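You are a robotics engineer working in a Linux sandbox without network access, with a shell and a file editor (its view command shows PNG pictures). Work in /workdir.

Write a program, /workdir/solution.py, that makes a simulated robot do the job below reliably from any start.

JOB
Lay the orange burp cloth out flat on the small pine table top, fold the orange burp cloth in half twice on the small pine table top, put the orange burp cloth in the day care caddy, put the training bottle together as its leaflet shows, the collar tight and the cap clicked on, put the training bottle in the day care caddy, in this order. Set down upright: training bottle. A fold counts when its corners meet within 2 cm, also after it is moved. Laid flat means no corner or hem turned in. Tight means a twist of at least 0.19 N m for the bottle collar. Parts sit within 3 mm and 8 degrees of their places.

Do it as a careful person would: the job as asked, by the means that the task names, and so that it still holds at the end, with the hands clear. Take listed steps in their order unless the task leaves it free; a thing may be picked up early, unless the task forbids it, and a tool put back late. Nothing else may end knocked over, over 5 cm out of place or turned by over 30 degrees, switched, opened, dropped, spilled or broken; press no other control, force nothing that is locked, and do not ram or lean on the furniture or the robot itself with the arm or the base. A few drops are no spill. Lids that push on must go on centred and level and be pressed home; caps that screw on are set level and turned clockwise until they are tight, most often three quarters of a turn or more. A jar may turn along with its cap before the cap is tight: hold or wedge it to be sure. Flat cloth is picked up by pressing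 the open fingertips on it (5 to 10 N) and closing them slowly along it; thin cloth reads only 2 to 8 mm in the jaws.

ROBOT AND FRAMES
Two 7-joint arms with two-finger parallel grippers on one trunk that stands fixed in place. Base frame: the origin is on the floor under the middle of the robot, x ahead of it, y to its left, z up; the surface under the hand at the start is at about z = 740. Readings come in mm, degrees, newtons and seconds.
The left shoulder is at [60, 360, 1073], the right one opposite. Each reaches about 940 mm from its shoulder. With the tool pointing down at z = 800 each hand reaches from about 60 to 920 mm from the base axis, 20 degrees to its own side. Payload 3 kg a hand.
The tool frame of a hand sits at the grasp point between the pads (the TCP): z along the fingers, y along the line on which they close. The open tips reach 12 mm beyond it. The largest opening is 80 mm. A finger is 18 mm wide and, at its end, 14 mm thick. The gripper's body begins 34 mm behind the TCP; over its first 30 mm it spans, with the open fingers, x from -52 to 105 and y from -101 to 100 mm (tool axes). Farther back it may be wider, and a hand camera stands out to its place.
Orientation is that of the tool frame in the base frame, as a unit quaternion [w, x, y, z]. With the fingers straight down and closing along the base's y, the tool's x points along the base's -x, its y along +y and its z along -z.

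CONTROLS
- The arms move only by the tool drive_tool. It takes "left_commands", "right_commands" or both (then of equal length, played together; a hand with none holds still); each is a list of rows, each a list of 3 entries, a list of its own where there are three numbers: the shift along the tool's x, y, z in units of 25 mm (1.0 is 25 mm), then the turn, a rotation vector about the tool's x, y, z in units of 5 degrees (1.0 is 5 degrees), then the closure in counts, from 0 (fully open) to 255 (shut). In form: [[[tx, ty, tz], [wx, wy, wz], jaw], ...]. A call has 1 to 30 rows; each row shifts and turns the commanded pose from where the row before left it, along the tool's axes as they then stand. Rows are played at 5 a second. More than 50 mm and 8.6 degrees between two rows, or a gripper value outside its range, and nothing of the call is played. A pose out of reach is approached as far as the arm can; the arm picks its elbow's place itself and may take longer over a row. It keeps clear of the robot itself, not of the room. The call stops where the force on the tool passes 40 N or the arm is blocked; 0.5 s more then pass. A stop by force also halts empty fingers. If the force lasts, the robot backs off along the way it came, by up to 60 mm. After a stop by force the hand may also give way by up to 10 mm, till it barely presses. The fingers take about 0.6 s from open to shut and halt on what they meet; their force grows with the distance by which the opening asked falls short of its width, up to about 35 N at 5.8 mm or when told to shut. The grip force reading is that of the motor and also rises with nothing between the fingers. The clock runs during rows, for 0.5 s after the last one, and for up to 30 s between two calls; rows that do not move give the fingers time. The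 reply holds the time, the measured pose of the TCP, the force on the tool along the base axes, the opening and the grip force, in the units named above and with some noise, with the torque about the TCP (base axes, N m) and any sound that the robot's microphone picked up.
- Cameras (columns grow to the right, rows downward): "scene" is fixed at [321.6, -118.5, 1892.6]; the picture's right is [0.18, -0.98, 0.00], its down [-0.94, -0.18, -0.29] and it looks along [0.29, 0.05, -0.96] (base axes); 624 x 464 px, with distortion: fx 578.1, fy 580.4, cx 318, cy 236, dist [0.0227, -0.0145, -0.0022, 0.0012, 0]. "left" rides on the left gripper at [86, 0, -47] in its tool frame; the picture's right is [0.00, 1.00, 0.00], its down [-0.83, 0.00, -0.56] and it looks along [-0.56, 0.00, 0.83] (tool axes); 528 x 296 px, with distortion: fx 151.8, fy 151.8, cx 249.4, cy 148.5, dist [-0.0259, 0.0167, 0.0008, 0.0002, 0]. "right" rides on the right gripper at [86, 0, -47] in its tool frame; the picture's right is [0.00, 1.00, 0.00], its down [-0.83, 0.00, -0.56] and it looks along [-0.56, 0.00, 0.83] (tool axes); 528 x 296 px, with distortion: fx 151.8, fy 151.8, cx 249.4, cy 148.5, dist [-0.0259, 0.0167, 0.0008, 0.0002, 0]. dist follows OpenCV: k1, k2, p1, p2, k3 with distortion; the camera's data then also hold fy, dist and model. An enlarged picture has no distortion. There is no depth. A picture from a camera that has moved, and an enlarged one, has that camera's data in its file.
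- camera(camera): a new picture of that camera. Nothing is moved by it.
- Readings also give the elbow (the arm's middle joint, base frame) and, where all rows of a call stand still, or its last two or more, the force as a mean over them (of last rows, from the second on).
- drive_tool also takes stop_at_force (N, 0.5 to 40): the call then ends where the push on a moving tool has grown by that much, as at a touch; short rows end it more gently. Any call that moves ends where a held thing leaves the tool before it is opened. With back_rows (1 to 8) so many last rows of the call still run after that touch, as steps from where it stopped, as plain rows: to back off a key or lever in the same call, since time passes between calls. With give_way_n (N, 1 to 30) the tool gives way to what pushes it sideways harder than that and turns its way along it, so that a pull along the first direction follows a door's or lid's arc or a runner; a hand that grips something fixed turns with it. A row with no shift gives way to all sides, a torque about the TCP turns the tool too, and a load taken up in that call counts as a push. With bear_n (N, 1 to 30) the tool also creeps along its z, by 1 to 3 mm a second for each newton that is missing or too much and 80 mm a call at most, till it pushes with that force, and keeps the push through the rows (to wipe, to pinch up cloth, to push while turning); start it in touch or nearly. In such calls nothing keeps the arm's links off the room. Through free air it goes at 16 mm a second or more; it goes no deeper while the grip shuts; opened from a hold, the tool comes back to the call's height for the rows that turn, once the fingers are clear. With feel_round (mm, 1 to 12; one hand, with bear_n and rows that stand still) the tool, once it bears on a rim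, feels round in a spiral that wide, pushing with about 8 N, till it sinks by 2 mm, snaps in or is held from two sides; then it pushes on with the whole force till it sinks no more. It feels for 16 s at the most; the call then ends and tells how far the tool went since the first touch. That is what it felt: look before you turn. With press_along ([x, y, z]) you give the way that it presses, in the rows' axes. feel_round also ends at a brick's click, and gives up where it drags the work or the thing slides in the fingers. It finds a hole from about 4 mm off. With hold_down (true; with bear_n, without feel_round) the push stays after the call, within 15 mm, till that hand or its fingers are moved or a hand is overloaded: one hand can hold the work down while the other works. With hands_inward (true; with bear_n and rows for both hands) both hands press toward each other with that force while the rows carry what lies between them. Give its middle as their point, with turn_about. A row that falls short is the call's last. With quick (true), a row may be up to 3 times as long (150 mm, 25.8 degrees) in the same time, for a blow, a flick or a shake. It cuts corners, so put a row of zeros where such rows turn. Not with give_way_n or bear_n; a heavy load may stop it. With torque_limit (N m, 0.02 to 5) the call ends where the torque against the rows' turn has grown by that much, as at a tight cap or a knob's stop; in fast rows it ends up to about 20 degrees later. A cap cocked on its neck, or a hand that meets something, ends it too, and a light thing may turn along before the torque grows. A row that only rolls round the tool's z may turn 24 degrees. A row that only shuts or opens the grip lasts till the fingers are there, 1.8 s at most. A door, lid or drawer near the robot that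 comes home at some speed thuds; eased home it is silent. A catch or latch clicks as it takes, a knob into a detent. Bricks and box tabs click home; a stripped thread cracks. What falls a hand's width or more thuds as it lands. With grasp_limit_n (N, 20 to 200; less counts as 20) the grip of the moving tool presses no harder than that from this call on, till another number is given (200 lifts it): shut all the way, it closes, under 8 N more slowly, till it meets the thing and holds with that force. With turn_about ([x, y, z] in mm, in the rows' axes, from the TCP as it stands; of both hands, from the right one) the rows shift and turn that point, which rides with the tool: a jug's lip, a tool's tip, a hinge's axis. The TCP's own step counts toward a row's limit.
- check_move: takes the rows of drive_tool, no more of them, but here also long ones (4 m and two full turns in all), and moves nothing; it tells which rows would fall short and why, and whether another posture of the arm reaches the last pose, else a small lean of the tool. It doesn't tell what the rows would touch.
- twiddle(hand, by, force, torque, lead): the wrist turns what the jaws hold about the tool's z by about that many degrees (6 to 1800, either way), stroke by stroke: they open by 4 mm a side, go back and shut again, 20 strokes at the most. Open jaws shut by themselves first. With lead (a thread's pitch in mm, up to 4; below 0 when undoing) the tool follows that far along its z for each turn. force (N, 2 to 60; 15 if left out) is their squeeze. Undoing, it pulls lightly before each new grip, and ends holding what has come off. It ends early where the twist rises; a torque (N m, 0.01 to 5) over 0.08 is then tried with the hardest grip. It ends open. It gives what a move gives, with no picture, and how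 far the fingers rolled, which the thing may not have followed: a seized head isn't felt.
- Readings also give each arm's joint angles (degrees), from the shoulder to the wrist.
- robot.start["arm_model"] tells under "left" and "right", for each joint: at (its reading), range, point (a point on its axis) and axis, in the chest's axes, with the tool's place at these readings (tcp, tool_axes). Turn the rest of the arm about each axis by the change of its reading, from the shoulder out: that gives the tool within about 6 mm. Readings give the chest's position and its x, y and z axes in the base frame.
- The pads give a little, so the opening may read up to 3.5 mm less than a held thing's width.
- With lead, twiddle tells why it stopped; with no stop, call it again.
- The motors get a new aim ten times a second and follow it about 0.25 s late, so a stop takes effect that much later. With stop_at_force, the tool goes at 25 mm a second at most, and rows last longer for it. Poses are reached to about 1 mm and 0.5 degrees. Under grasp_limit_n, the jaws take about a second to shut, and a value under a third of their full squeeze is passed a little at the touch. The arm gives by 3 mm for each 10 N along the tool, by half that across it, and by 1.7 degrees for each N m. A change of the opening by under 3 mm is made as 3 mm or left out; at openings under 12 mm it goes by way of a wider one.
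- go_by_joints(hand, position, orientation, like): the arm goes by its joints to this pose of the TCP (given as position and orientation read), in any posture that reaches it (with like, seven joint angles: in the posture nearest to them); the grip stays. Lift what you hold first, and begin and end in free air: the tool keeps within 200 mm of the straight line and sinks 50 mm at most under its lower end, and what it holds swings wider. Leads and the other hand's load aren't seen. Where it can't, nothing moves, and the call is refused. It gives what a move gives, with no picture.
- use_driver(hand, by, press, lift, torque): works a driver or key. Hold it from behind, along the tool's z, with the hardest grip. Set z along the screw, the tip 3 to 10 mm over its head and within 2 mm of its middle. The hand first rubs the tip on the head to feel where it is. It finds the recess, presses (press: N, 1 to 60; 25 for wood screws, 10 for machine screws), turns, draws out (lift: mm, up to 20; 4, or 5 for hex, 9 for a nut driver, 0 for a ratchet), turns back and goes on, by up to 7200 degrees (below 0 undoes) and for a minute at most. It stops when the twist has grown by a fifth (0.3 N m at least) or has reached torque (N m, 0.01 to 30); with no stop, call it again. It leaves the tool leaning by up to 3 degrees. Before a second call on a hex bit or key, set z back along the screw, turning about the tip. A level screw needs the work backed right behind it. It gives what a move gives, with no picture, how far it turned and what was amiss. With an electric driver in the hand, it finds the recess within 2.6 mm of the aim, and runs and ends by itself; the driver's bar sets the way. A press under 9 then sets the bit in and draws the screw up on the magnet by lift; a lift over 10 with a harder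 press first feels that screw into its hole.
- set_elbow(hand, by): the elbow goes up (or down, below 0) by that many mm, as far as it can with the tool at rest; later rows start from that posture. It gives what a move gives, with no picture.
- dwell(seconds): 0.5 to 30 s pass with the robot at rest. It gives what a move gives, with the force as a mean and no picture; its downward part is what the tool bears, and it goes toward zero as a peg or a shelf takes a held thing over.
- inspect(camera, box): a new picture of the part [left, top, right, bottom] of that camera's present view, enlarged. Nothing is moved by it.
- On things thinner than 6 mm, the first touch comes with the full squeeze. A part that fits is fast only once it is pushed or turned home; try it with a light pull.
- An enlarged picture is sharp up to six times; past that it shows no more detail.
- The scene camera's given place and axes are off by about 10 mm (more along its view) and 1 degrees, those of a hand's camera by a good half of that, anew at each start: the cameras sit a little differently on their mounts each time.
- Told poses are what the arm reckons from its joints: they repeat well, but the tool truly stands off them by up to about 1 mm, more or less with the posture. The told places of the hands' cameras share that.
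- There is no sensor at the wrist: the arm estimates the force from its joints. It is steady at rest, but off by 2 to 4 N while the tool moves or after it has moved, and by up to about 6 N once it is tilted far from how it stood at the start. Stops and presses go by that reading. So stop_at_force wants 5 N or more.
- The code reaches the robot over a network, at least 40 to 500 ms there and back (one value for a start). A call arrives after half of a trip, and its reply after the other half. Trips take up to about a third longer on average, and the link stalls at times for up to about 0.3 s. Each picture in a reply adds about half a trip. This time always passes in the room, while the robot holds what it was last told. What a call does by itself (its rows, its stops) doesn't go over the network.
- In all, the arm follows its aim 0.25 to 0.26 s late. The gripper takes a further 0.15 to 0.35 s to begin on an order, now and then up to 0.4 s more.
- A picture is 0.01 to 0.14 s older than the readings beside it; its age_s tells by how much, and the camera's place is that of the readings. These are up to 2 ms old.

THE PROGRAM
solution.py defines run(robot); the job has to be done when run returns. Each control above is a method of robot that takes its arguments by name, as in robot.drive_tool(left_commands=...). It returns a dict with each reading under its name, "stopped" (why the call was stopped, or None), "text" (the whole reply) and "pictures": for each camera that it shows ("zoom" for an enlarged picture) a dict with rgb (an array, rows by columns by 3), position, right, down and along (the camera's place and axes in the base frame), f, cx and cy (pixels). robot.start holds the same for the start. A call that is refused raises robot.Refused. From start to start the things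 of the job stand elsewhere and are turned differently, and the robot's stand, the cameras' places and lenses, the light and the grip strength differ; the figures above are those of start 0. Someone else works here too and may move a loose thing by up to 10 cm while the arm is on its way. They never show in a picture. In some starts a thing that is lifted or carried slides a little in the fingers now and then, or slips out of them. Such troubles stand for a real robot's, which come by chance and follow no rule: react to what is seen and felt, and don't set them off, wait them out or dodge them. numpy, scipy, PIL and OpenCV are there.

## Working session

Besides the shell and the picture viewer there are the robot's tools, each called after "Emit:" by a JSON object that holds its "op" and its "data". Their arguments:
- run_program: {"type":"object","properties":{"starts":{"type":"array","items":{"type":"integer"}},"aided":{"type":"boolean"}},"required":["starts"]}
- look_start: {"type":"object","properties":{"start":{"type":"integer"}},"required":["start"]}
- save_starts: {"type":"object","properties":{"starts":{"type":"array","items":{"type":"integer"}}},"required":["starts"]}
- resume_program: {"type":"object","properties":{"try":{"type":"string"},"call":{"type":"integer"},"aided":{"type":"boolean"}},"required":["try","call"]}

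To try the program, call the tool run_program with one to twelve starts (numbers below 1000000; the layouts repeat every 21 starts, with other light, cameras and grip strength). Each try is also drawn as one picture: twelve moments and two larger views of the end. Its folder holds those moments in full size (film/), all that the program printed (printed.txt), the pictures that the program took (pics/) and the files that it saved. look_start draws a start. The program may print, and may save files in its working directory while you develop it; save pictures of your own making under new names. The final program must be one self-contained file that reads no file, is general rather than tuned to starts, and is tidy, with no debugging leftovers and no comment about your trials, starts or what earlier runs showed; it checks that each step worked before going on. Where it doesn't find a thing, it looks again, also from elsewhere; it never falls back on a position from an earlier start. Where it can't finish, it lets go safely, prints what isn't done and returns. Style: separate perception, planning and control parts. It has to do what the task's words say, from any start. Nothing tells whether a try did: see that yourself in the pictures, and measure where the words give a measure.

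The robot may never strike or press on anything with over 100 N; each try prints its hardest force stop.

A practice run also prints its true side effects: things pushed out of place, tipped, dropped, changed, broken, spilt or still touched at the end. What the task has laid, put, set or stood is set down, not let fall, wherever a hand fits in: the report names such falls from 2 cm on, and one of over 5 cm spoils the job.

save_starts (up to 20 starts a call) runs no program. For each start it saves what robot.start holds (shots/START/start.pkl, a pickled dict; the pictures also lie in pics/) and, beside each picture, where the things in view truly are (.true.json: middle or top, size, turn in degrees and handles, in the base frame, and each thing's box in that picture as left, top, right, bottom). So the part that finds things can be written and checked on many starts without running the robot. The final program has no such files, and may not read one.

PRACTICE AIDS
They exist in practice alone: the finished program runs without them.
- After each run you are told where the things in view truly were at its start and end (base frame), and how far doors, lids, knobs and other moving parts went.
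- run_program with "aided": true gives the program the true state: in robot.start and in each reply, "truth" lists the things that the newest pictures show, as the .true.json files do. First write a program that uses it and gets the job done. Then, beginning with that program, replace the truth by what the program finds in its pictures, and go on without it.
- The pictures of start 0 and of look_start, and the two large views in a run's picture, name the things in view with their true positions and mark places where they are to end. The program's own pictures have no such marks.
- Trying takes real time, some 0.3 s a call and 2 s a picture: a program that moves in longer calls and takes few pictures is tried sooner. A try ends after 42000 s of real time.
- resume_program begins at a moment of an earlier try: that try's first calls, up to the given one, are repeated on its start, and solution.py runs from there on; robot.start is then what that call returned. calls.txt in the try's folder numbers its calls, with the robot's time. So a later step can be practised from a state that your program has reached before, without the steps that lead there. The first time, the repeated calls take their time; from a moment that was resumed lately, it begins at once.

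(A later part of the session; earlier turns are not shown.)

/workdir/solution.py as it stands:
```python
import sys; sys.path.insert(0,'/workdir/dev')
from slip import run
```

```bash
cd /workdir && ls && wc -l src/*.py && cat dev/use.sh && cat src/80_bottle.py
```

```text
data
dev
pics
runs
shots
solution.py
src
start0
view
   120 src/10_base.py
   105 src/20_control.py
   227 src/30_vision.py
   343 src/40_things.py
   438 src/50_planning.py
   192 src/60_station.py
   231 src/70_cloth.py
   339 src/80_bottle.py
    31 src/90_run.py
  2026 total
#!/bin/bash
# use.sh NAME: point solution.py at a dev module; use.sh final: build the self-contained file
if [ "$1" = final ]; then cat /workdir/src/*.py > /workdir/solution.py; else printf "import sys; sys.path.insert(0,'/workdir/dev')\nfrom $1 import run\n" > /workdir/solution.py; fi


# ======================================================================================
# The job: the bottle
# ======================================================================================

RELEASE_Z = {BAND: 782.5, RING: 817.5, VENT: 828.0, NIPPLE: 842.0, COLLAR: 830.0, CAP: 848.0}
FEELING_Z = {BAND: 815.0, RING: 833.0, VENT: 852.0, NIPPLE: 864.0, COLLAR: 855.0, CAP: 872.0}
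WIDTH_WITHOUT = {BAND: 61.5, RING: 48.0, VENT: 8.0, NIPPLE: 8.0, COLLAR: 39.0, CAP: 28.0}
TIGHT_Z, HEADROOM = 855.7, 26.0


class BottleWork:
    """Moves the bottle's parts with the left hand, puts them together, and packs the bottle with the right."""

    def __init__(self, station):
        self.station, self.arms, self.eyes, self.scene = station, station.arms, station.eyes, station.scene

    # ---------------------------------------------------------------- taking and leaving parts

    def handles_on(self, part):
        return self.scene.handles if self.scene.ring_z(part) else None

    def hover_over(self, hand, part, pitches):
        """Brings the open hand over a part, looks again till the part is where it was thought; returns the grasp."""
        scene = self.scene
        for _ in range(5):
            place, handles = scene.places[part], scene.handles
            plan = plan_grasp(scene, hand, part, place, self.arms.pose(hand)[3], pitches, self.handles_on(part))
            if plan is None or plan[1] < 1:
                raise Trouble(f"the {part.name} cannot be reached")
            grasp = plan[0]
            self.station.travel(hand, shifted(grasp, dz=100), GRIPS[part].opening)
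            if not self.station.sight(hand, part):
                self.find_again(part)
                self.station.rest(OTHER[hand])
            elif np.linalg.norm(scene.places[part] - place) < 8 and abs(wrap(scene.handles - handles, 0, 180)) < 12:
                return pose(scene.places[part], grasp[2], grasp[3], grasp[4:])
        raise Trouble(f"the {part.name} could not be pinned down")

    def take(self, hand, part, pitches=PITCHES):
        """Picks a part off the table; returns the pose in which it was gripped."""
        grip = GRIPS[part]
        for _ in range(3):
            grasp = self.hover_over(hand, part, pitches)
            above = max(TABLE_Z + part.height + TIP + 4 - grasp[2], 10.0)
            self.arms.move(hand, shifted(grasp, dz=above), step=25.0, tolerance=1.5)
            self.station.touch_down(hand, grasp[2], force=9.0, step=5.0)
            if self.arms.pose(hand)[2] < grasp[2] + 2.5:
                self.arms.set_opening([hand], 0.0, rows=3, grasp_limit_n=20)
                if abs(self.arms.opening(hand) - grip.width) < 4:
                    self.station.load[hand] = part
                    self.arms.move(hand, shifted(grasp, dz=CARRY_HEIGHT), step=7.0)
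                    return grasp
            self.arms.set_opening([hand], grip.opening)
            self.station.lift([hand], 100)
        raise Trouble(f"the {part.name} could not be gripped")

    def offset_in_hand(self, view, part):
        """How far the held part seems to sit from its place between the fingers; raises Dropped if it is gone."""
        here, grip = self.arms.pose(LEFT), GRIPS[part]
        seen, score = find_upright([view], [(part, here[2] - grip.height)], here[:2] - 24, here[:2] + 25, WHOLE_PICTURE)
        if self.arms.opening(LEFT) < 0.6 * grip.width:
            raise Dropped(f"the {part.name} slipped out of the hand")
        return np.linalg.norm(seen - here[:2]) if score > 0.1 else np.inf

    def set_down(self, part, place, pitch, handles):
        """Stands the held part on the table; handles is the bearing of the ring's handles less the hand's yaw."""
        plan = plan_grasp(self.scene, LEFT, part, place, self.arms.pose(LEFT)[3], [pitch])
        if plan is None:
            raise Trouble(f"there is no way to set the {part.name} down")
        self.station.travel(LEFT, shifted(plan[0], dz=CARRY_HEIGHT))
        self.station.touch_down(LEFT, plan[0][2] + 0.3, force=6.0, step=2.5)
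        if part is RING:
            self.scene.handles = plan[0][3] + handles
        self.leave(LEFT, part)

    def leave(self, hand, part):
        """Opens a hand, notes the part as being there, and takes the hand up."""
        self.station.load[hand] = None
        self.scene.places[part] = self.arms.pose(hand)[:2]
        self.arms.set_opening([hand], GRIPS[part].opening)
        self.station.lift([hand], 105)

    def stand_up(self, part, lie):
        """Takes a fallen part across its axis and lets it down on its foot."""
        arms, hand, opening = self.arms, hand_for(lie.foot), FALLEN_GRIPS[part].opening
        self.station.rest(OTHER[hand])
        for way in islice(plan_standing_up(self.scene, hand, part, lie), 8):
            self.station.travel(hand, way[0], opening)
            arms.straighten(hand)
            if arms.can_follow(hand, track_along(way, 60.0, 10.0)):
                break
        else:
            raise Trouble(f"there is no way to stand the {part.name} up")
        (_, approach, grip, *rolling, release, _), before = way, dict(arms.readings)
        arms.move(hand, approach, step=25.0)
        arms.try_move({hand: [grip]}, step=5.0, stop_at_force=9.0)
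        if arms.is_at({hand: grip}, 4.0):
            arms.set_opening([hand], 0.0, rows=3, grasp_limit_n=20)
        if 0.8 * GRIPS[part].width < arms.opening(hand) < opening - 5:
            with suppress(Dropped):
                arms.try_move({hand: [*rolling, shifted(release, dz=12)]}, step=15.0, turn=6.0)
                self.station.touch_down(hand, release[2], force=6.0, step=2.5)
        arms.set_opening([hand], opening, rows=3)
        self.scene.places[part] = arms.pose(hand)[:2]
        away = backed_off(arms.pose(hand), 70.0)
        arms.try_move({hand: [away, shifted(away, dz=50), pose(away, CROSSING_Z, away[3])]}, step=15.0)
        if arms.readings[hand + "_joint angles"][5] < 0:
            arms.take_posture(hand, before, before[hand + "_joint angles"])

    def find_again(self, part):
        """Finds a part that is not where it was, and stands it up if it has fallen over."""
        for _ in range(5):
            self.station.rest(LEFT, RIGHT)
            lie = self.station.find_fallen(part)
            if lie is None:
                return
            self.stand_up(part, lie)
        raise Trouble(f"the {part.name} could not be stood up")

    def shift(self, part, choose_place):
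        """Moves a part to the place that choose_place gives, and sees that it stands there."""
        for _ in range(5):
            try:
                grasp = self.take(LEFT, part)
                self.set_down(part, choose_place(), grasp[4:] @ heading(grasp[3]), self.scene.handles - grasp[3])
                if self.station.sight(LEFT, part):
                    return
            except Dropped:
                self.leave(LEFT, part)
            self.find_again(part)
        raise Trouble(f"the {part.name} could not be moved")

    def clear_cloth_zone(self):
        for part in sorted(PARTS, key=lambda p: -p.height):
            if cloth_zone_gap(self.scene, part, self.scene.places[part]) < 0:
                self.shift(part, lambda: plan_parking(self.scene, part))
        self.station.rest(LEFT)

    # ---------------------------------------------------------------- putting the bottle together

    @property
    def bench_yaw(self):
        return middle_yaw(LEFT, self.scene.places[BOTTLE])

    def look_at_bottle(self):
        """Notes where the bottle stands under the hand; returns the view, or None if it is not there."""
        place = self.scene.places[BOTTLE]
        view = self.eyes.look(LEFT, place, 45.0, (TABLE_Z, self.arms.pose(LEFT)[2] + 10))
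        return view if self.station.note_part([view], BOTTLE, place - 20, place + 21, 0.3) else None

    def bring_over_bottle(self, part, yaw):
        """Carries the held part over the bottle; returns the pose there, or None if either of them has moved."""
        z = self.scene.stack_top + HEADROOM + GRIPS[part].height
        for _ in range(3):
            place = self.scene.places[BOTTLE]
            self.station.travel(LEFT, pose(place, z, yaw))
            view = self.look_at_bottle()
            if view is None or self.offset_in_hand(view, part) > 2.5:
                return None
            if np.linalg.norm(self.scene.places[BOTTLE] - place) < 6:
                return pose(self.scene.places[BOTTLE], z, yaw)
        return None

    def lower_onto_bottle(self, part, over):
        """Lowers the held part to its seat, trying a little aside where it catches; returns whether it got there."""
        z, start_z = RELEASE_Z[part] + GRIPS[part].height, over[2] - HEADROOM + 6
        for radius, angle in [(0.0, 0.0), *product((1.2, 2.2), (0, 180, 60, 240, 120, 300))]:
            self.arms.move(LEFT, pose(over[:2] + radius * heading(angle), start_z, over[3]), step=8.0, tolerance=1.0)
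            if not self.station.touch_down(LEFT, z + 6, force=7.0, step=4.0):
                self.station.touch_down(LEFT, z, force=6.0, step=1.5)
            if self.arms.pose(LEFT)[2] < z + 2.5:
                return True
            self.arms.try_move({LEFT: [shifted(self.arms.pose(LEFT), dz=5)]}, step=5.0)
            start_z = self.arms.pose(LEFT)[2]
        return False

    def look_from_above(self, yaw):
        """Looks at the bottle with the empty hand over it, and for it if it has been moved."""
        for _ in range(3):
            self.station.travel(LEFT, pose(self.scene.places[BOTTLE], self.scene.stack_top + 70, yaw))
            view = self.look_at_bottle()
            if view is not None:
                return view
            self.station.locate_parts([BOTTLE])
        raise Trouble("the bottle was not found")

    def sits_right(self, part):
        """Whether a part that was let go sits on the bottle's axis at the height of its seat."""
        view = self.look_from_above(self.bench_yaw)
        axis = self.scene.places[BOTTLE]
        seen, score = find_upright([view], [(part, SEAT_Z[part])], axis - 12, axis + 13)
        return score > 0.2 and np.linalg.norm(seen - axis) < 3.0

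    def put_aside(self, part, place, handles):
        self.station.lift_to(LEFT, self.scene.stack_top + HEADROOM + GRIPS[part].height)
        self.set_down(part, place, 0.0, handles)

    def take_back(self, part):
        """Feels for a part that may have fallen onto the bottle, and returns it to the table if it is there."""
        scene, arms = self.scene, self.arms
        arms.asked_opening[LEFT] = FULL_OPENING
        self.look_from_above(wrap(scene.handles, self.bench_yaw, 180.0) if RING in scene.fitted else arms.pose(LEFT)[3])
        self.station.touch_down(LEFT, FEELING_Z[part], force=6.0, step=5.0)
        with suppress(Dropped):
            arms.set_opening([LEFT], 0.0, rows=3, grasp_limit_n=20)
            if arms.opening(LEFT) > WIDTH_WITHOUT[part]:
                self.station.load[LEFT] = part
                self.put_aside(part, plan_parking(scene, part), 0.0)
                return
        self.leave(LEFT, part)

    def put_on_seat(self, part):
        """Takes a part from the table and leaves it on the bottle, or else where it stood; returns whether it is on."""
        grip = GRIPS[part]
        upright = plan_grasp(self.scene, LEFT, part, self.scene.places[part], 0.0, [0], self.handles_on(part))
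        if upright is None or upright[1] < 5:
            self.shift(part, lambda: plan_parking(self.scene, part))
        grasp = self.take(LEFT, part, [0])
        handles = self.scene.handles - grasp[3]
        over = self.bring_over_bottle(part, self.bench_yaw + (150.0 if part is COLLAR else 0.0))
        if over is None or not self.lower_onto_bottle(part, over):
            self.put_aside(part, self.scene.places[part], handles)
            return False
        if part is COLLAR:
            self.arms.hold([LEFT], 3, bear_n=10)
            self.roll(300.0, 12.0, bear_n=10)
            self.arms.hold([LEFT], 2, bear_n=3)
        self.arms.set_opening([LEFT], grip.width + (7 if part is COLLAR else 16))
        self.station.load[LEFT] = None
        self.station.lift_to(LEFT, max(self.scene.stack_top, SEAT_Z[part] + part.height) + 30)
        return True

    def fit(self, part):
        """Puts a part on the bottle, makes it fast, and sees that it sits right."""
        for _ in range(5):
            try:
                if self.put_on_seat(part):
                    break
            except Dropped:
                self.leave(LEFT, part)
                if np.linalg.norm(self.scene.places[part] - self.scene.places[BOTTLE]) < 40:
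                    if part is BAND and self.sits_right(part):
                        break
                    self.take_back(part)
                self.find_again(part)
            self.look_from_above(self.bench_yaw)
        else:
            raise Trouble(f"the {part.name} could not be put on the bottle")
        del self.scene.places[part]
        self.scene.fitted += (part,)
        if part is COLLAR:
            self.screw_collar_tight()
        if part is CAP:
            self.press_cap_home()
        if not self.sits_right(part):
            raise Trouble(f"the {part.name} does not sit right on the bottle")

    def roll(self, degrees, per_row, **options):
        """Turns the left hand clockwise, seen from above; returns why it stopped, or None."""
        rows = int(np.ceil(degrees / per_row))
        return self.arms.drive({LEFT: [((0, 0, 0), (0, 0, degrees / rows), 0.0)] * rows}, **options)

    def screw_collar_tight(self):
        """Twists the collar by its boss under a 30 N press till the bottle turns along, which takes about 0.35 N m."""
        yaw = self.bench_yaw + 75.0
        self.look_from_above(yaw)
        for _ in range(8):
            place, handles = self.scene.places[BOTTLE], self.scene.handles
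            self.arms.asked_opening[LEFT] = 50.0
            self.arms.move(LEFT, pose(place, 884.0, yaw), step=20.0, tolerance=1.5)
            self.station.touch_down(LEFT, TIGHT_Z + 7, force=7.0, step=5.0)
            self.arms.hold([LEFT], 3, bear_n=6)
            self.arms.set_opening([LEFT], 0.0, rows=2, grasp_limit_n=200)
            self.arms.hold([LEFT], 5, bear_n=30)
            stopped = self.roll(140.0, 5.0, bear_n=30, torque_limit=1.0)
            pressed, z = self.arms.readings["left_force"][2] > 24 and not stopped, self.arms.pose(LEFT)[2]
            self.arms.hold([LEFT], 3, bear_n=4)
            self.arms.set_opening([LEFT], 54.0)
            self.station.lift([LEFT], 40.0)
            self.look_from_above(yaw)
            if pressed and wrap(handles - self.scene.handles, 70.0, 180.0) > 25:
                if z > TIGHT_Z + 2.6:
                    raise Trouble("the collar has jammed on its thread")
                return
        raise Trouble("the collar did not come tight")

    def press_cap_home(self):
        """Presses on the cap with the shut fingertips till it clicks."""
        home = SEAT_Z[CAP] + CAP.height + TIP
        self.arms.set_opening([LEFT], 0.0)
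        self.arms.move(LEFT, pose(self.scene.places[BOTTLE], home + 14, self.arms.pose(LEFT)[3]), step=8.0)
        for force in (8, 18, 30, 30):
            self.arms.hold([LEFT], 5, bear_n=force)
        clicked = self.arms.pose(LEFT)[2] < home + 2
        self.station.lift([LEFT], 50)
        if not clicked:
            raise Trouble("the cap did not click on")

    def assemble(self):
        self.station.rest(RIGHT)
        self.shift(BOTTLE, lambda: plan_bench(self.scene))
        for part in PARTS[1:]:
            self.fit(part)
        self.scene.places[WHOLE] = self.scene.places.pop(BOTTLE)

    # ---------------------------------------------------------------- packing it

    def carry_to_caddy(self, release):
        """Stands the bottle in the caddy, or beside it if it slides in the fingers or its place is not free."""
        arms, station = self.arms, self.station
        beside = shifted(release, dy=self.scene.caddy.high[1] + 90 - release[1], dz=TABLE_Z - CADDY_FLOOR_Z)
        over_rim = release[2] + CADDY_RIM_Z - CADDY_FLOOR_Z + HEADROOM
        self.take(RIGHT, WHOLE, [release[4]])
        width = arms.opening(RIGHT)
        station.travel(RIGHT, shifted(beside, dz=CARRY_HEIGHT))
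        arms.move(RIGHT, at_height(beside, over_rim), step=14.0)
        for goal in (release, beside) if abs(arms.opening(RIGHT) - width) < 1.5 else (beside,):
            arms.try_move({RIGHT: [at_height(p, over_rim) for p in (arms.pose(RIGHT), goal)]}, step=14.0)
            if not station.touch_down(RIGHT, goal[2] + 8, force=6.0, step=5.0):
                station.touch_down(RIGHT, goal[2] - 4)
            if arms.pose(RIGHT)[2] < goal[2] + HEADROOM:
                break
        self.leave(RIGHT, WHOLE)

    def pack(self):
        """Lifts the finished bottle by the foot of its cap and stands it in the caddy, before the cloth."""
        for _ in range(5):
            self.station.rest(LEFT)
            self.station.locate_caddy()
            try:
                self.carry_to_caddy(plan_standing_in(self.scene.caddy, self.station.look_into_caddy()))
                if self.station.sight(RIGHT, WHOLE) and self.scene.caddy.distance(self.scene.places[WHOLE]) < -25:
                    return
            except Dropped:
                self.leave(RIGHT, WHOLE)
                self.find_again(WHOLE)
        raise Trouble("the bottle could not be stood in the caddy")
```

```bash
cd /workdir && cat src/50_planning.py src/90_run.py
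```

```text
# ======================================================================================
# Planning
# ======================================================================================

UPPER_ARM, FOREARM = 327.0, 393.0
NEAREST, FARTHEST, YAW_RANGE = 225.0, 700.0, 157.0
SAFE_Z, CROSSING_Z, HOVER_Z, ON_CLOTH_Z = 1090.0, 950.0, 850.0, 753.0
CARRY_HEIGHT = 14.0
PITCHES = (0, 7, -7, 14, -14, 20, -20, 27, 34, 41)
REST = {LEFT: pose((400, 380), SAFE_Z, -90), RIGHT: pose((570, -320), SAFE_Z, 90)}


@dataclass(frozen=True)
class Grip:
    """How a part is held: the TCP's height over its base, its width there, and the opening before the hold."""
    height: float
    width: float
    opening: float


GRIPS = {BOTTLE: Grip(92, 41.5, 66), BAND: Grip(23, 64, 80), RING: Grip(13.5, 59, 78), VENT: Grip(27, 22, 42),
         NIPPLE: Grip(35.5, 10.5, 40), COLLAR: Grip(22, 52.5, 72), CAP: Grip(28, 46, 66), WHOLE: Grip(124, 51, 72)}
FALLEN_GRIPS = {**GRIPS, BAND: Grip(9, 64, 80), VENT: Grip(11, 41, 60), NIPPLE: Grip(3, 41, 60),
                COLLAR: Grip(10, 52.5, 72), CAP: Grip(8, 51, 70)}
WRIST_BOX = np.array([[(-145, -145, -260), (145, 145, -150)]], float)


def hand_for(place):
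    return LEFT if place[1] > 30 else RIGHT


def wrist_from_shoulder(hand, hand_pose):
    along = tool_axes(hand_pose)[:, 2]
    flange = hand_pose[:3] - 207 * along - SHOULDER[hand]
    return flange - 88 * unit(flange - (flange @ along) * along)


def stretch(hand, hand_pose):
    return np.linalg.norm(wrist_from_shoulder(hand, hand_pose))


def keeps_wrist_bent(hand, hand_pose):
    """Whether the tool stays well off the forearm's line, where the wrist would flip over."""
    wrist = wrist_from_shoulder(hand, hand_pose)
    length = np.linalg.norm(wrist)
    at_wrist = np.arccos(min((FOREARM ** 2 + length ** 2 - UPPER_ARM ** 2) / (2 * FOREARM * length), 1.0))
    outward, aside = turned(hand_pose[4:], -bearing(hand_pose[:2] - SHOULDER[hand][:2]))
    bend = 78 - np.degrees(at_wrist - np.arcsin(wrist[2] / length)) + outward
    return bend > 4 or abs(aside) > max(20.0, -outward)


def in_reach(hand, *poses, nearest=NEAREST):
    return all(nearest <= stretch(hand, p) <= FARTHEST and abs(p[3] - middle_yaw(hand, p)) <= YAW_RANGE + 0.1
               for p in poses)


def is_easy(hand, hand_pose):
    return in_reach(hand, hand_pose) and keeps_wrist_bent(hand, hand_pose)


def within_yaw_range(hand, hand_pose):
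    middle = middle_yaw(hand, hand_pose)
    return pose(hand_pose, hand_pose[2], np.clip(hand_pose[3], middle - YAW_RANGE, middle + YAW_RANGE), hand_pose[4:])


def plan_lookout(hand, camera_xy, distance, yaw, tilt):
    """The pose for a view from straight over camera_xy, or of the same spot from as near as the arm reaches."""
    outward = unit(np.asarray(camera_xy) - SHOULDER[hand][:2])
    for offset in np.outer(sorted(range(-400, 300, 10), key=abs), outward):
        squint = np.degrees(np.arctan(offset @ heading(yaw) / distance))
        goal = within_yaw_range(hand, camera_over([*(camera_xy + offset), TABLE_Z], distance, yaw, tilt + squint))
        if NEAREST <= stretch(hand, goal) <= FARTHEST - 10:
            return goal
    raise Trouble("a place on the table is out of the cameras' reach")


def between(start, goal, step=25.0, turn=10.0):
    """Poses along the straight way from start to goal, without start."""
    change = goal - start
    count = int(np.ceil(max(np.linalg.norm(change[:3]) / step, (abs(change[3]) + np.hypot(*change[4:])) / turn, 1)))
    return [start + change * i / count for i in range(1, count + 1)]


def track_along(way, step=25.0, turn=10.0):
    return [way[0], *(p for a, b in zip(way, way[1:]) for p in between(a, b, step, turn))]


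def hand_boxes(opening, load=None):
    """The hand, and a held part with room to sag, as boxes in the tool's axes: (low corner, high corner)."""
    half = opening / 2
    boxes = [((-9, -half - 14, -12), (9, half + 14, TIP)), ((-11, -half - 34, -34), (11, half + 34, -12)),
             ((-32, -101, -100), (32, 101, -34)), ((-52, -45, -100), (110, 45, -34)),
             ((-60, -60, -300), (60, 60, -100))]
    if load:
        boxes.append(((-load.span, -load.span, GRIPS[load].height - load.height),
                      (load.span, load.span, GRIPS[load].height + CARRY_HEIGHT)))
    return np.array(boxes, float)


def clearance(points, poses, boxes):
    """The least distance between the obstacle points and the hand's boxes at any of the poses."""
    least = np.inf
    for hand_pose in poses:
        near = points[np.linalg.norm(points[:, :2] - hand_pose[:2], axis=1) < 220 + 2 * np.hypot(*hand_pose[4:])]
        local = ((near - hand_pose[:3]) @ tool_axes(hand_pose))[:, None]
        gaps = np.maximum(np.maximum(boxes[:, 0] - local, local - boxes[:, 1]), 0)
        least = min(least, np.linalg.norm(gaps, axis=2).min(initial=np.inf))
    return least


def is_over_table(hand_pose, boxes):
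    up = tool_axes(hand_pose)[2]
    return hand_pose[2] + (boxes * up).min(1).sum(1).min() > TABLE_Z + 2


def first_clear(hand, ways, points, boxes):
    """The first of the ways, each a list of poses, that is within reach and clear of the obstacle points, or None."""
    for way in ways:
        if in_reach(hand, *way, nearest=190.0) and clearance(points, track_along(way), boxes) > 4:
            return way
    return None


@dataclass
class Scene:
    """Where things are: places holds the parts that stand on the table, fitted those that are on the bottle."""
    table: Box
    caddy: Box
    leaflet: Box
    places: dict
    fitted: tuple = ()
    handles: float = 0.0
    cloth_on_table: bool = True

    @property
    def stack_top(self):
        return max([TABLE_Z + BOTTLE.height] + [SEAT_Z[part] + part.height for part in self.fitted if part is not RING])

    def marks(self, part):
        """The parts, with their base heights, by which a thing that stands on the table is best seen."""
        on_it = self.fitted if part in (BOTTLE, WHOLE) else ()
        return [(mark, SEAT_Z[mark]) for mark in (BAND, RING) if mark in on_it] or [(part, TABLE_Z)]

    def ring_z(self, part):
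        """The height of the handle ring if it is, or is on, that part."""
        return dict(self.marks(part)).get(RING)

    @property
    def front(self):
        return self.table.low[0]

    @property
    def parts_area(self):
        """The corners of the part of the table on which the bottle's parts are looked for."""
        return self.table.low + [0, 250], self.table.high + [-60, 10]

    def could_stand(self, part, xy):
        """Rules out places where something white would be taken for the bottle, or the collar for the cap."""
        free = (self.leaflet.distance(xy) > 10) & (self.table.distance(xy) < 5)
        if part is CAP and COLLAR in self.places:
            free &= np.linalg.norm(xy - self.places[COLLAR], axis=-1) > 40
        return free

    def obstacles(self, without=()):
        """Points on everything that a hand could run into."""
        line = np.linspace(-1, 1, 23)
        rim = np.concatenate([self.caddy.point(a, b) for a, b in ((line, 1), (line, -1), (1, line), (-1, line))])
        layers = [(rim, CADDY_RIM_Z), (rim, TABLE_Z + 30)]
        layers += [(self.leaflet.point(depth, line), TABLE_Z + LEAFLET_HEIGHT * (1 - abs(depth)))
                   for depth in np.linspace(-1, 0.4, 15)]
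        next_door = np.c_[self.table.centre[0] + line * TABLE_SIZE[0] / 2, np.full(len(line), self.table.high[1])]
        layers += [(next_door + [0, aside], TABLE_Z + 36) for aside in (35, 70, 105)]
        layers += [(next_door[14:] + [0, 125], TABLE_Z + height) for height in range(60, 280, 40)]
        circle = heading(np.arange(0.0, 360.0, 20.0)).T
        for part, place in self.places.items():
            if part in without:
                continue
            layers += [(place + radius * circle, TABLE_Z + height) for radius, height in part.profile]
            if part in (BOTTLE, WHOLE):
                layers += [(place + 30 * circle, z) for z in np.linspace(TABLE_Z + 20, self.stack_top, 6)]
            if self.ring_z(part):
                layers += [(place + np.outer([-radius, radius], heading(self.handles)), self.ring_z(part) + height)
                           for radius, height in HANDLES.profile]
        return np.concatenate([np.c_[xy, np.full(len(xy), z)] for xy, z in layers])


def drawn_in(hand, hand_pose):
    """The pose, shifted level toward the shoulder as far as it lies beyond the arm's reach."""
    inward = unit(SHOULDER[hand][:2] - hand_pose[:2])
    for _ in range(3):
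        hand_pose = shifted(hand_pose, *(max(0.0, stretch(hand, hand_pose) - FARTHEST) * inward))
    return hand_pose


def plan_route(scene, hand, start, goal, boxes, without=()):
    """Waypoints up or down, across and on to goal: as low as is clear, if need be by the lane before the leaflet."""
    points, clear_x = scene.obstacles(without), scene.leaflet.low[0] - 130
    low, high = sorted((start[2], goal[2]))
    usual, top = np.clip(CROSSING_Z, low, high), max(high, SAFE_Z)
    for z in [*np.arange(usual, top, 20.0), top]:
        first, last = (drawn_in(hand, at_height(p, z)) for p in (start, goal))
        detour = [shifted(p, dx=min(0.0, clear_x - p[0])) for p in (first, last)]
        for way in ([first, last], [first, *detour, last]):
            if clearance(points, track_along(way)[1:], boxes) > 10:
                return [*way, goal]
    return [first, last, goal]


def plan_low_carry(scene, hand, start, goal, boxes, load):
    """Waypoints that keep a held part just over the bare table as far as they can, so that a slip does little harm."""
    points, end = scene.obstacles([load]), at_height(goal, start[2])
    aside = heading(bearing(end - start) + 90.0)
    options = [(3 * np.linalg.norm((end - start)[:2]) - 50, [])]

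    def is_clear(p):
        return in_reach(hand, p) and scene.table.distance(p[:2]) < -10 and clearance(points, [p], boxes) > 8

    for share, offset in product((0.5, 0.2, 0.8), range(-160, 161, 40)):
        corner = shifted(start + share * (end - start), *(offset * aside))
        first_leg = between(start, corner, 15.0)
        track = list(takewhile(is_clear, first_leg + between(corner, end, 15.0)))
        if track:
            way = [corner] * bool(offset and len(track) > len(first_leg)) + track[-1:]
            options.append((3 * np.linalg.norm((end - track[-1])[:2]) + 0.5 * abs(offset), way))
    return min(options, key=lambda option: option[0])[1]


def gripping(place, z, yaw, pitch):
    """A pose whose wrist leans about the jaw axis only, so that an upright part stays upright at any yaw."""
    return pose(place, z, yaw, pitch * heading(yaw))


def plan_grasp(scene, hand, part, place, near_yaw, pitches=PITCHES, handles=None):
    """The pose in which to take a part from place, or to leave it there, and its clearance; None if out of reach."""
    points, boxes = scene.obstacles([part]), hand_boxes(GRIPS[part].opening)
    z, options = TABLE_Z + GRIPS[part].height, []
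    for pitch in pitches:
        for yaw in middle_yaw(hand, place) + np.arange(-150.0, 151.0, 10.0):
            grasp = gripping(place, z + 0.15 * abs(pitch), yaw, pitch)
            askew = 0.0 if handles is None else abs(wrap(yaw - handles, period=180.0))
            if askew <= 35 and in_reach(hand, grasp, shifted(grasp, dz=100)):
                room = clearance(points, [grasp, shifted(grasp, dz=40)], boxes)
                cost = (abs(pitch) + 0.02 * abs(yaw - near_yaw) + 0.1 * askew - 3 * min(room, 8) - min(room, 25)
                        + 25 * (not keeps_wrist_bent(hand, grasp)))
                options.append((cost, grasp, room))
        if options and pitch == 0 and min(options, key=lambda option: option[0])[2] > 8:
            break
    return min(options, key=lambda option: option[0])[1:] if options else None


def backed_off(hand_pose, distance):
    return shifted(hand_pose, *(-distance * tool_axes(hand_pose)[:, 2]))


def plan_rolls(hand, part, lie, boxes):
    """Grips across a fallen part's axis, each with the pitch and height at which it then stands nearly upright."""
    waist = (GRIPS if lie.tilt < 30 else FALLEN_GRIPS)[part].height
    hold, body = lie.on_axis(waist), lie.circles(part).reshape(-1, 3)
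    if part is WHOLE:
        body = np.vstack([body, *lie.circles(HANDLES, SEAT_Z[RING] - TABLE_Z)])
    heights = {left: Lie.resting(part, np.zeros(2), left, 0.0).on_axis(waist)[2] for left in range(0, 125, 5)}
    bearings, rolls = [lie.toward] if lie.tilt % 180 else range(0, 180, 30), []
    for toward, side, pitch in product(bearings, (1, -1), range(-70, 71, 5)):
        grip = backed_off(gripping(hold, hold[2], wrap(toward + 90 - 90 * side, middle_yaw(hand, hold)), pitch), 4.0)
        if is_easy(hand, grip) and is_over_table(grip, boxes) and clearance(body, [grip], boxes[2:]) > 3:
            options = [(2 * left + drop, pitch - side * (lie.tilt - left), z + drop)
                       for (left, z), drop in product(heights.items(), (1, 7, 13)) if left <= lie.tilt]
            for cost, last, z in sorted(options):
                if is_over_table(backed_off(gripping(hold, z, 0.0, last), 4.0), boxes):
                    rolls.append((cost + 0.2 * max(abs(pitch), abs(last)), grip, last, z))
                    break
    return [roll[1:] for roll in sorted(rolls, key=lambda roll: roll[0])]


def plan_standing_up(scene, hand, part, lie):
    """Ways, best first, that take a fallen part, roll the wrist over in the air and let the part down on its foot."""
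    points, boxes = scene.obstacles([part]), np.vstack([hand_boxes(FALLEN_GRIPS[part].opening), WRIST_BOX])
    places, room = free_places(scene, part)
    places = places[np.argsort(0.1 * np.linalg.norm(places - lie.foot[:2], axis=1) - np.minimum(room, 50))[:400:20]]
    for grip, pitch, z in plan_rolls(hand, part, lie, boxes):
        top = 20 + max(grip[2], TABLE_Z + np.linalg.norm(lie.circles(part) - grip[:3], axis=2).max())
        lifted = at_height(grip, top)
        taking = [pose(grip, CROSSING_Z, grip[3]), backed_off(grip, 70.0), grip, lifted]
        if first_clear(hand, [taking], points, boxes):
            releases = (backed_off(gripping(place, z, grip[3] + turn, pitch), 4.0)
                        for place in places for turn in sorted(range(-300, 301, 30), key=abs))
            ways = ([lifted, pose(lifted, top, grip[3]), pose(p, top, p[3]), at_height(p, top), p,
                     backed_off(p, 70.0)] for p in releases if is_easy(hand, p))
            if leaving := first_clear(hand, ways, points, boxes):
                yield taking + leaving[1:]


def plan_flat_cloth(scene):
    """Where the cloth is to lie flat: square to the table, between the caddy, the leaflet and the front edge."""
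    x = min(max(540.0, scene.front + 170), scene.leaflet.low[0] - CLOTH_SIZE[0] / 2 - 50)
    return Box(np.array([x, scene.caddy.high[1] + 42 + CLOTH_SIZE[1] / 2]), CLOTH_SIZE)


def cloth_zone_gap(scene, part, places):
    """How far a part at these places stays clear of all that the cloth and the hands sweep while folding."""
    flat = plan_flat_cloth(scene)
    low, high = np.array([scene.front - 100, flat.low[1]]), flat.high + 14
    gap = Box((low + high) / 2, high - low).distance(places)
    if part is not BOTTLE:
        return gap - part.span - 4
    camera_lane = Box(np.array([flat.centre[0] + 20, flat.high[1]]), np.array([250.0, 190.0]))
    return np.minimum(gap - 85, camera_lane.distance(places) - part.span - 8)


def free_places(scene, part):
    """Places on the left half of the table, off the cloth's zone, with the room that a part would have there."""
    grid = Grid(scene.table.low + [45, 420], scene.table.high - [100, 35], 10.0)
    places = grid.xy.reshape(-1, 2)
    room = scene.leaflet.distance(places) - 110
    for other, place in scene.places.items():
        if other is not part:
            gap = other.span + part.span + 30 * (other is BOTTLE)
            room = np.minimum(room, np.linalg.norm(places - place, axis=1) - gap)
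    distance = np.linalg.norm(places - SHOULDER[LEFT][:2], axis=1)
    usable = (distance > 315) & (distance < 760)
    if scene.cloth_on_table:
        usable &= cloth_zone_gap(scene, part, places) > 5
    return places[usable], room[usable]


def plan_parking(scene, part):
    """A free place for a part, near to where it stands."""
    places, room = free_places(scene, part)
    way = np.linalg.norm(places - scene.places[part], axis=1)
    best = np.argmax(np.minimum(room, 40) - 0.04 * way)
    if room[best] < 5:
        raise Trouble(f"there is no room to set the {part.name} aside")
    return places[best]


def plan_bench(scene):
    """Where the bottle is put together: clear of everything, off the edge and within easy reach of both hands."""
    places, room = free_places(scene, BOTTLE)
    wanted = np.array([np.clip(scene.front + 190, 460.0, 600.0), 0.0])
    return places[np.argmax(np.minimum(room, 70) - 0.2 * np.linalg.norm(places - wanted, axis=1))]


def plan_corner_pull(scene, hand, cloth, flat, index):
    """Where a hand's shut fingertips press on a corner and where they slide it; None if there is no room for that."""
    side = 1 if hand == LEFT else -1
    ends = [(c[index], unit(c[(index + 2) % 4] - c[index])) for c in (cloth.corners, flat.corners)]
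    aside, back = np.array([0.0, -side]), unit(SHOULDER[hand][:2] - cloth.corners[index])
    leans = [np.zeros(2)] + [angle * way for angle in (8, 16, 22) for way in (aside, back, unit(aside + back))]
    choices = sorted(product(range(28, 70, 4), leans, (90, 45, 135, 0, -45)),
                     key=lambda choice: 2 * choice[0] + np.linalg.norm(choice[1]) + 20 * (choice[2] < 0))
    ways = ([pose(corner + inset * inward, ON_CLOTH_Z + 0.15 * np.linalg.norm(lean), -side * yaw, lean)
             for corner, inward in ends] for inset, lean, yaw in choices)
    return first_clear(hand, ways, scene.obstacles(), hand_boxes(0.0))


def plan_spreading(scene, cloth, flat):
    """The next pull, hand -> way, on the diagonal that needs it most; by one hand if there is no room for two."""
    misses = np.linalg.norm(cloth.corners - flat.corners, axis=1)
    for right, left in sorted(((0, 2), (1, 3)), key=lambda pair: (
            np.linalg.norm(cloth.corners[pair[0]] - cloth.corners[pair[1]]) - misses[[*pair]].max())):
        ways = {hand: way for hand, index in ((LEFT, left), (RIGHT, right))
                if (way := plan_corner_pull(scene, hand, cloth, flat, index))}
        wrists = [way[0][:3] - 200 * tool_axes(way[0])[:, 2] for way in ways.values()]
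        if len(ways) == 2 and np.linalg.norm(wrists[0] - wrists[1]) > 270:
            return ways
        for hand, (start, goal) in ways.items():
            if (goal - start)[:2] @ unit(start[:2] - cloth.corners.mean(0)) > 25:
                return {hand: [start, goal]}
    raise Trouble("there is no room for the hands at the cloth's corners")


def plan_first_fold(scene, cloth):
    """For each hand, the pinch on the cloth's middle line, then the way that lays both halves down together."""
    middles = {RIGHT: cloth.corners[:2].mean(0), LEFT: cloth.corners[2:].mean(0)}
    across = unit(middles[LEFT] - middles[RIGHT])
    along, points, ways = turned(across, -90.0), scene.obstacles(), {}
    stations = ((0, 0), (0, 135), (-130, 135), (-130, 118), (-80, 98), (30, 30), (70, 11), (100, 19))
    for hand, outward in ((LEFT, across), (RIGHT, -across)):
        options = ([pose(middles[hand] + (ahead - 3) * along - inset * outward, ON_CLOTH_Z + 0.15 * lean + up,
                         bearing(-outward), -lean * outward) for ahead, up in stations]
                   for inset in (16, 24, 32) for lean in (0, 8, 16, 22))
        ways[hand] = first_clear(hand, options, points, hand_boxes(48.0))
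        if ways[hand] is None:
            raise Trouble(f"there is no room for the {hand} hand at the cloth")
    return ways


def scooping(tip, roll, opening=0.0):
    """The pose, jaws along x and wrist leaning back by roll, that has the near finger's inner tip at tip."""
    result = pose(tip, tip[2], 90.0, (-roll, 0.0))
    result[:3] += tool_axes(result) @ [0.0, -opening / 2, -TIP]
    return result


def plan_scoop(front, y, roll):
    """Places for the near fingertip: down before the table, in under the overhanging hems, up onto the top."""
    depth = FULL_OPENING * np.sin(np.radians(roll)) - 5
    stations = ((-39, 80), (-39, 0), (-35, -0.55 * depth), (-23, -0.83 * depth), (-7, -depth), (-4, -5), (0, 4),
                (7.5, 5))
    return [np.array([front + ahead, y, TABLE_Z + up]) for ahead, up in stations]


def plan_edge_place(scene):
    """The y at which the cloth is scooped off the front edge: clear of the caddy and not too near the shoulder."""
    for y in np.arange(max(scene.caddy.high[1] + 135, -110.0), 0.0, 10.0):
        if stretch(RIGHT, scooping(plan_scoop(scene.front, y - 15, 25.0)[0], 25.0, FULL_OPENING)) > 215:
            break
    return y


def plan_second_fold(held, goal):
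    """The way on which the scooped hems roll over from the fingertips' place held to goal."""
    return [scooping(held + [15, 0, 31], 10), scooping(held + [60, 0, 52], -8), scooping(held + [130, 0, 52], -15),
            scooping(goal + [-50, 0, 23], 0), scooping(goal, 0)]


def plan_laying_in(caddy, hanging):
    """The way that lays the cloth, which hangs that far from the fingertips, along the far half of the caddy."""
    first = CADDY_SIZE[0] / 2 - CADDY_WALL - 30
    last = first - hanging - 15
    stations = ((first, 254), (first, hanging + 8), (first - 25, hanging - 15), (last + 20, 46), (last, 14),
                (last - 40, 14))
    return [pose(caddy.centre + turned([along, 16.0], caddy.yaw), CADDY_FLOOR_Z + up + TIP, 90 + caddy.yaw)
            for along, up in stations]


def plan_standing_in(caddy, cloth):
    """The pose in which the right hand leaves the bottle in the caddy, between its near wall and the cloth."""
    wall = CADDY_WALL - CADDY_SIZE[0] / 2
    hems = turned(cloth.outline - caddy.centre, -caddy.yaw)[:, 0].min()
    place = caddy.centre + turned([np.clip((wall + hems) / 2, wall + 44, wall + 62), 0.0], caddy.yaw)
    for pitch in (0, 7, 14, 20):
        release = gripping(place, CADDY_FLOOR_Z + GRIPS[WHOLE].height + 0.15 * pitch, 0.0, pitch)
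        if in_reach(RIGHT, release, shifted(release, dz=100)):
            break
    return release


# ======================================================================================
# The job
# ======================================================================================

STEPS = ("lay the cloth out flat", "fold the cloth in half twice", "put the cloth in the caddy",
         "put the bottle together", "put the bottle in the caddy")


def do_job(station, done):
    """Does the steps in their order and adds each one to done once it has been seen to have worked."""
    station.survey()
    cloth, bottle = ClothWork(station), BottleWork(station)
    bottle.clear_cloth_zone()
    for step, action in zip(STEPS, (cloth.lay_flat, cloth.fold, cloth.pack, bottle.assemble, bottle.pack)):
        action()
        done.append(step)
    station.rest(LEFT, RIGHT)


def run(robot):
    station, done = Station(robot), []
    try:
        do_job(station, done)
    except (Trouble, robot.Refused) as trouble:
        with suppress(robot.Refused):
            station.let_go()
        print(f"Stopped: {trouble}.")
    left = [step for step in STEPS if step not in done]
    print("Not done: " + "; ".join(left) + "." if left else "The job is done.")
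```

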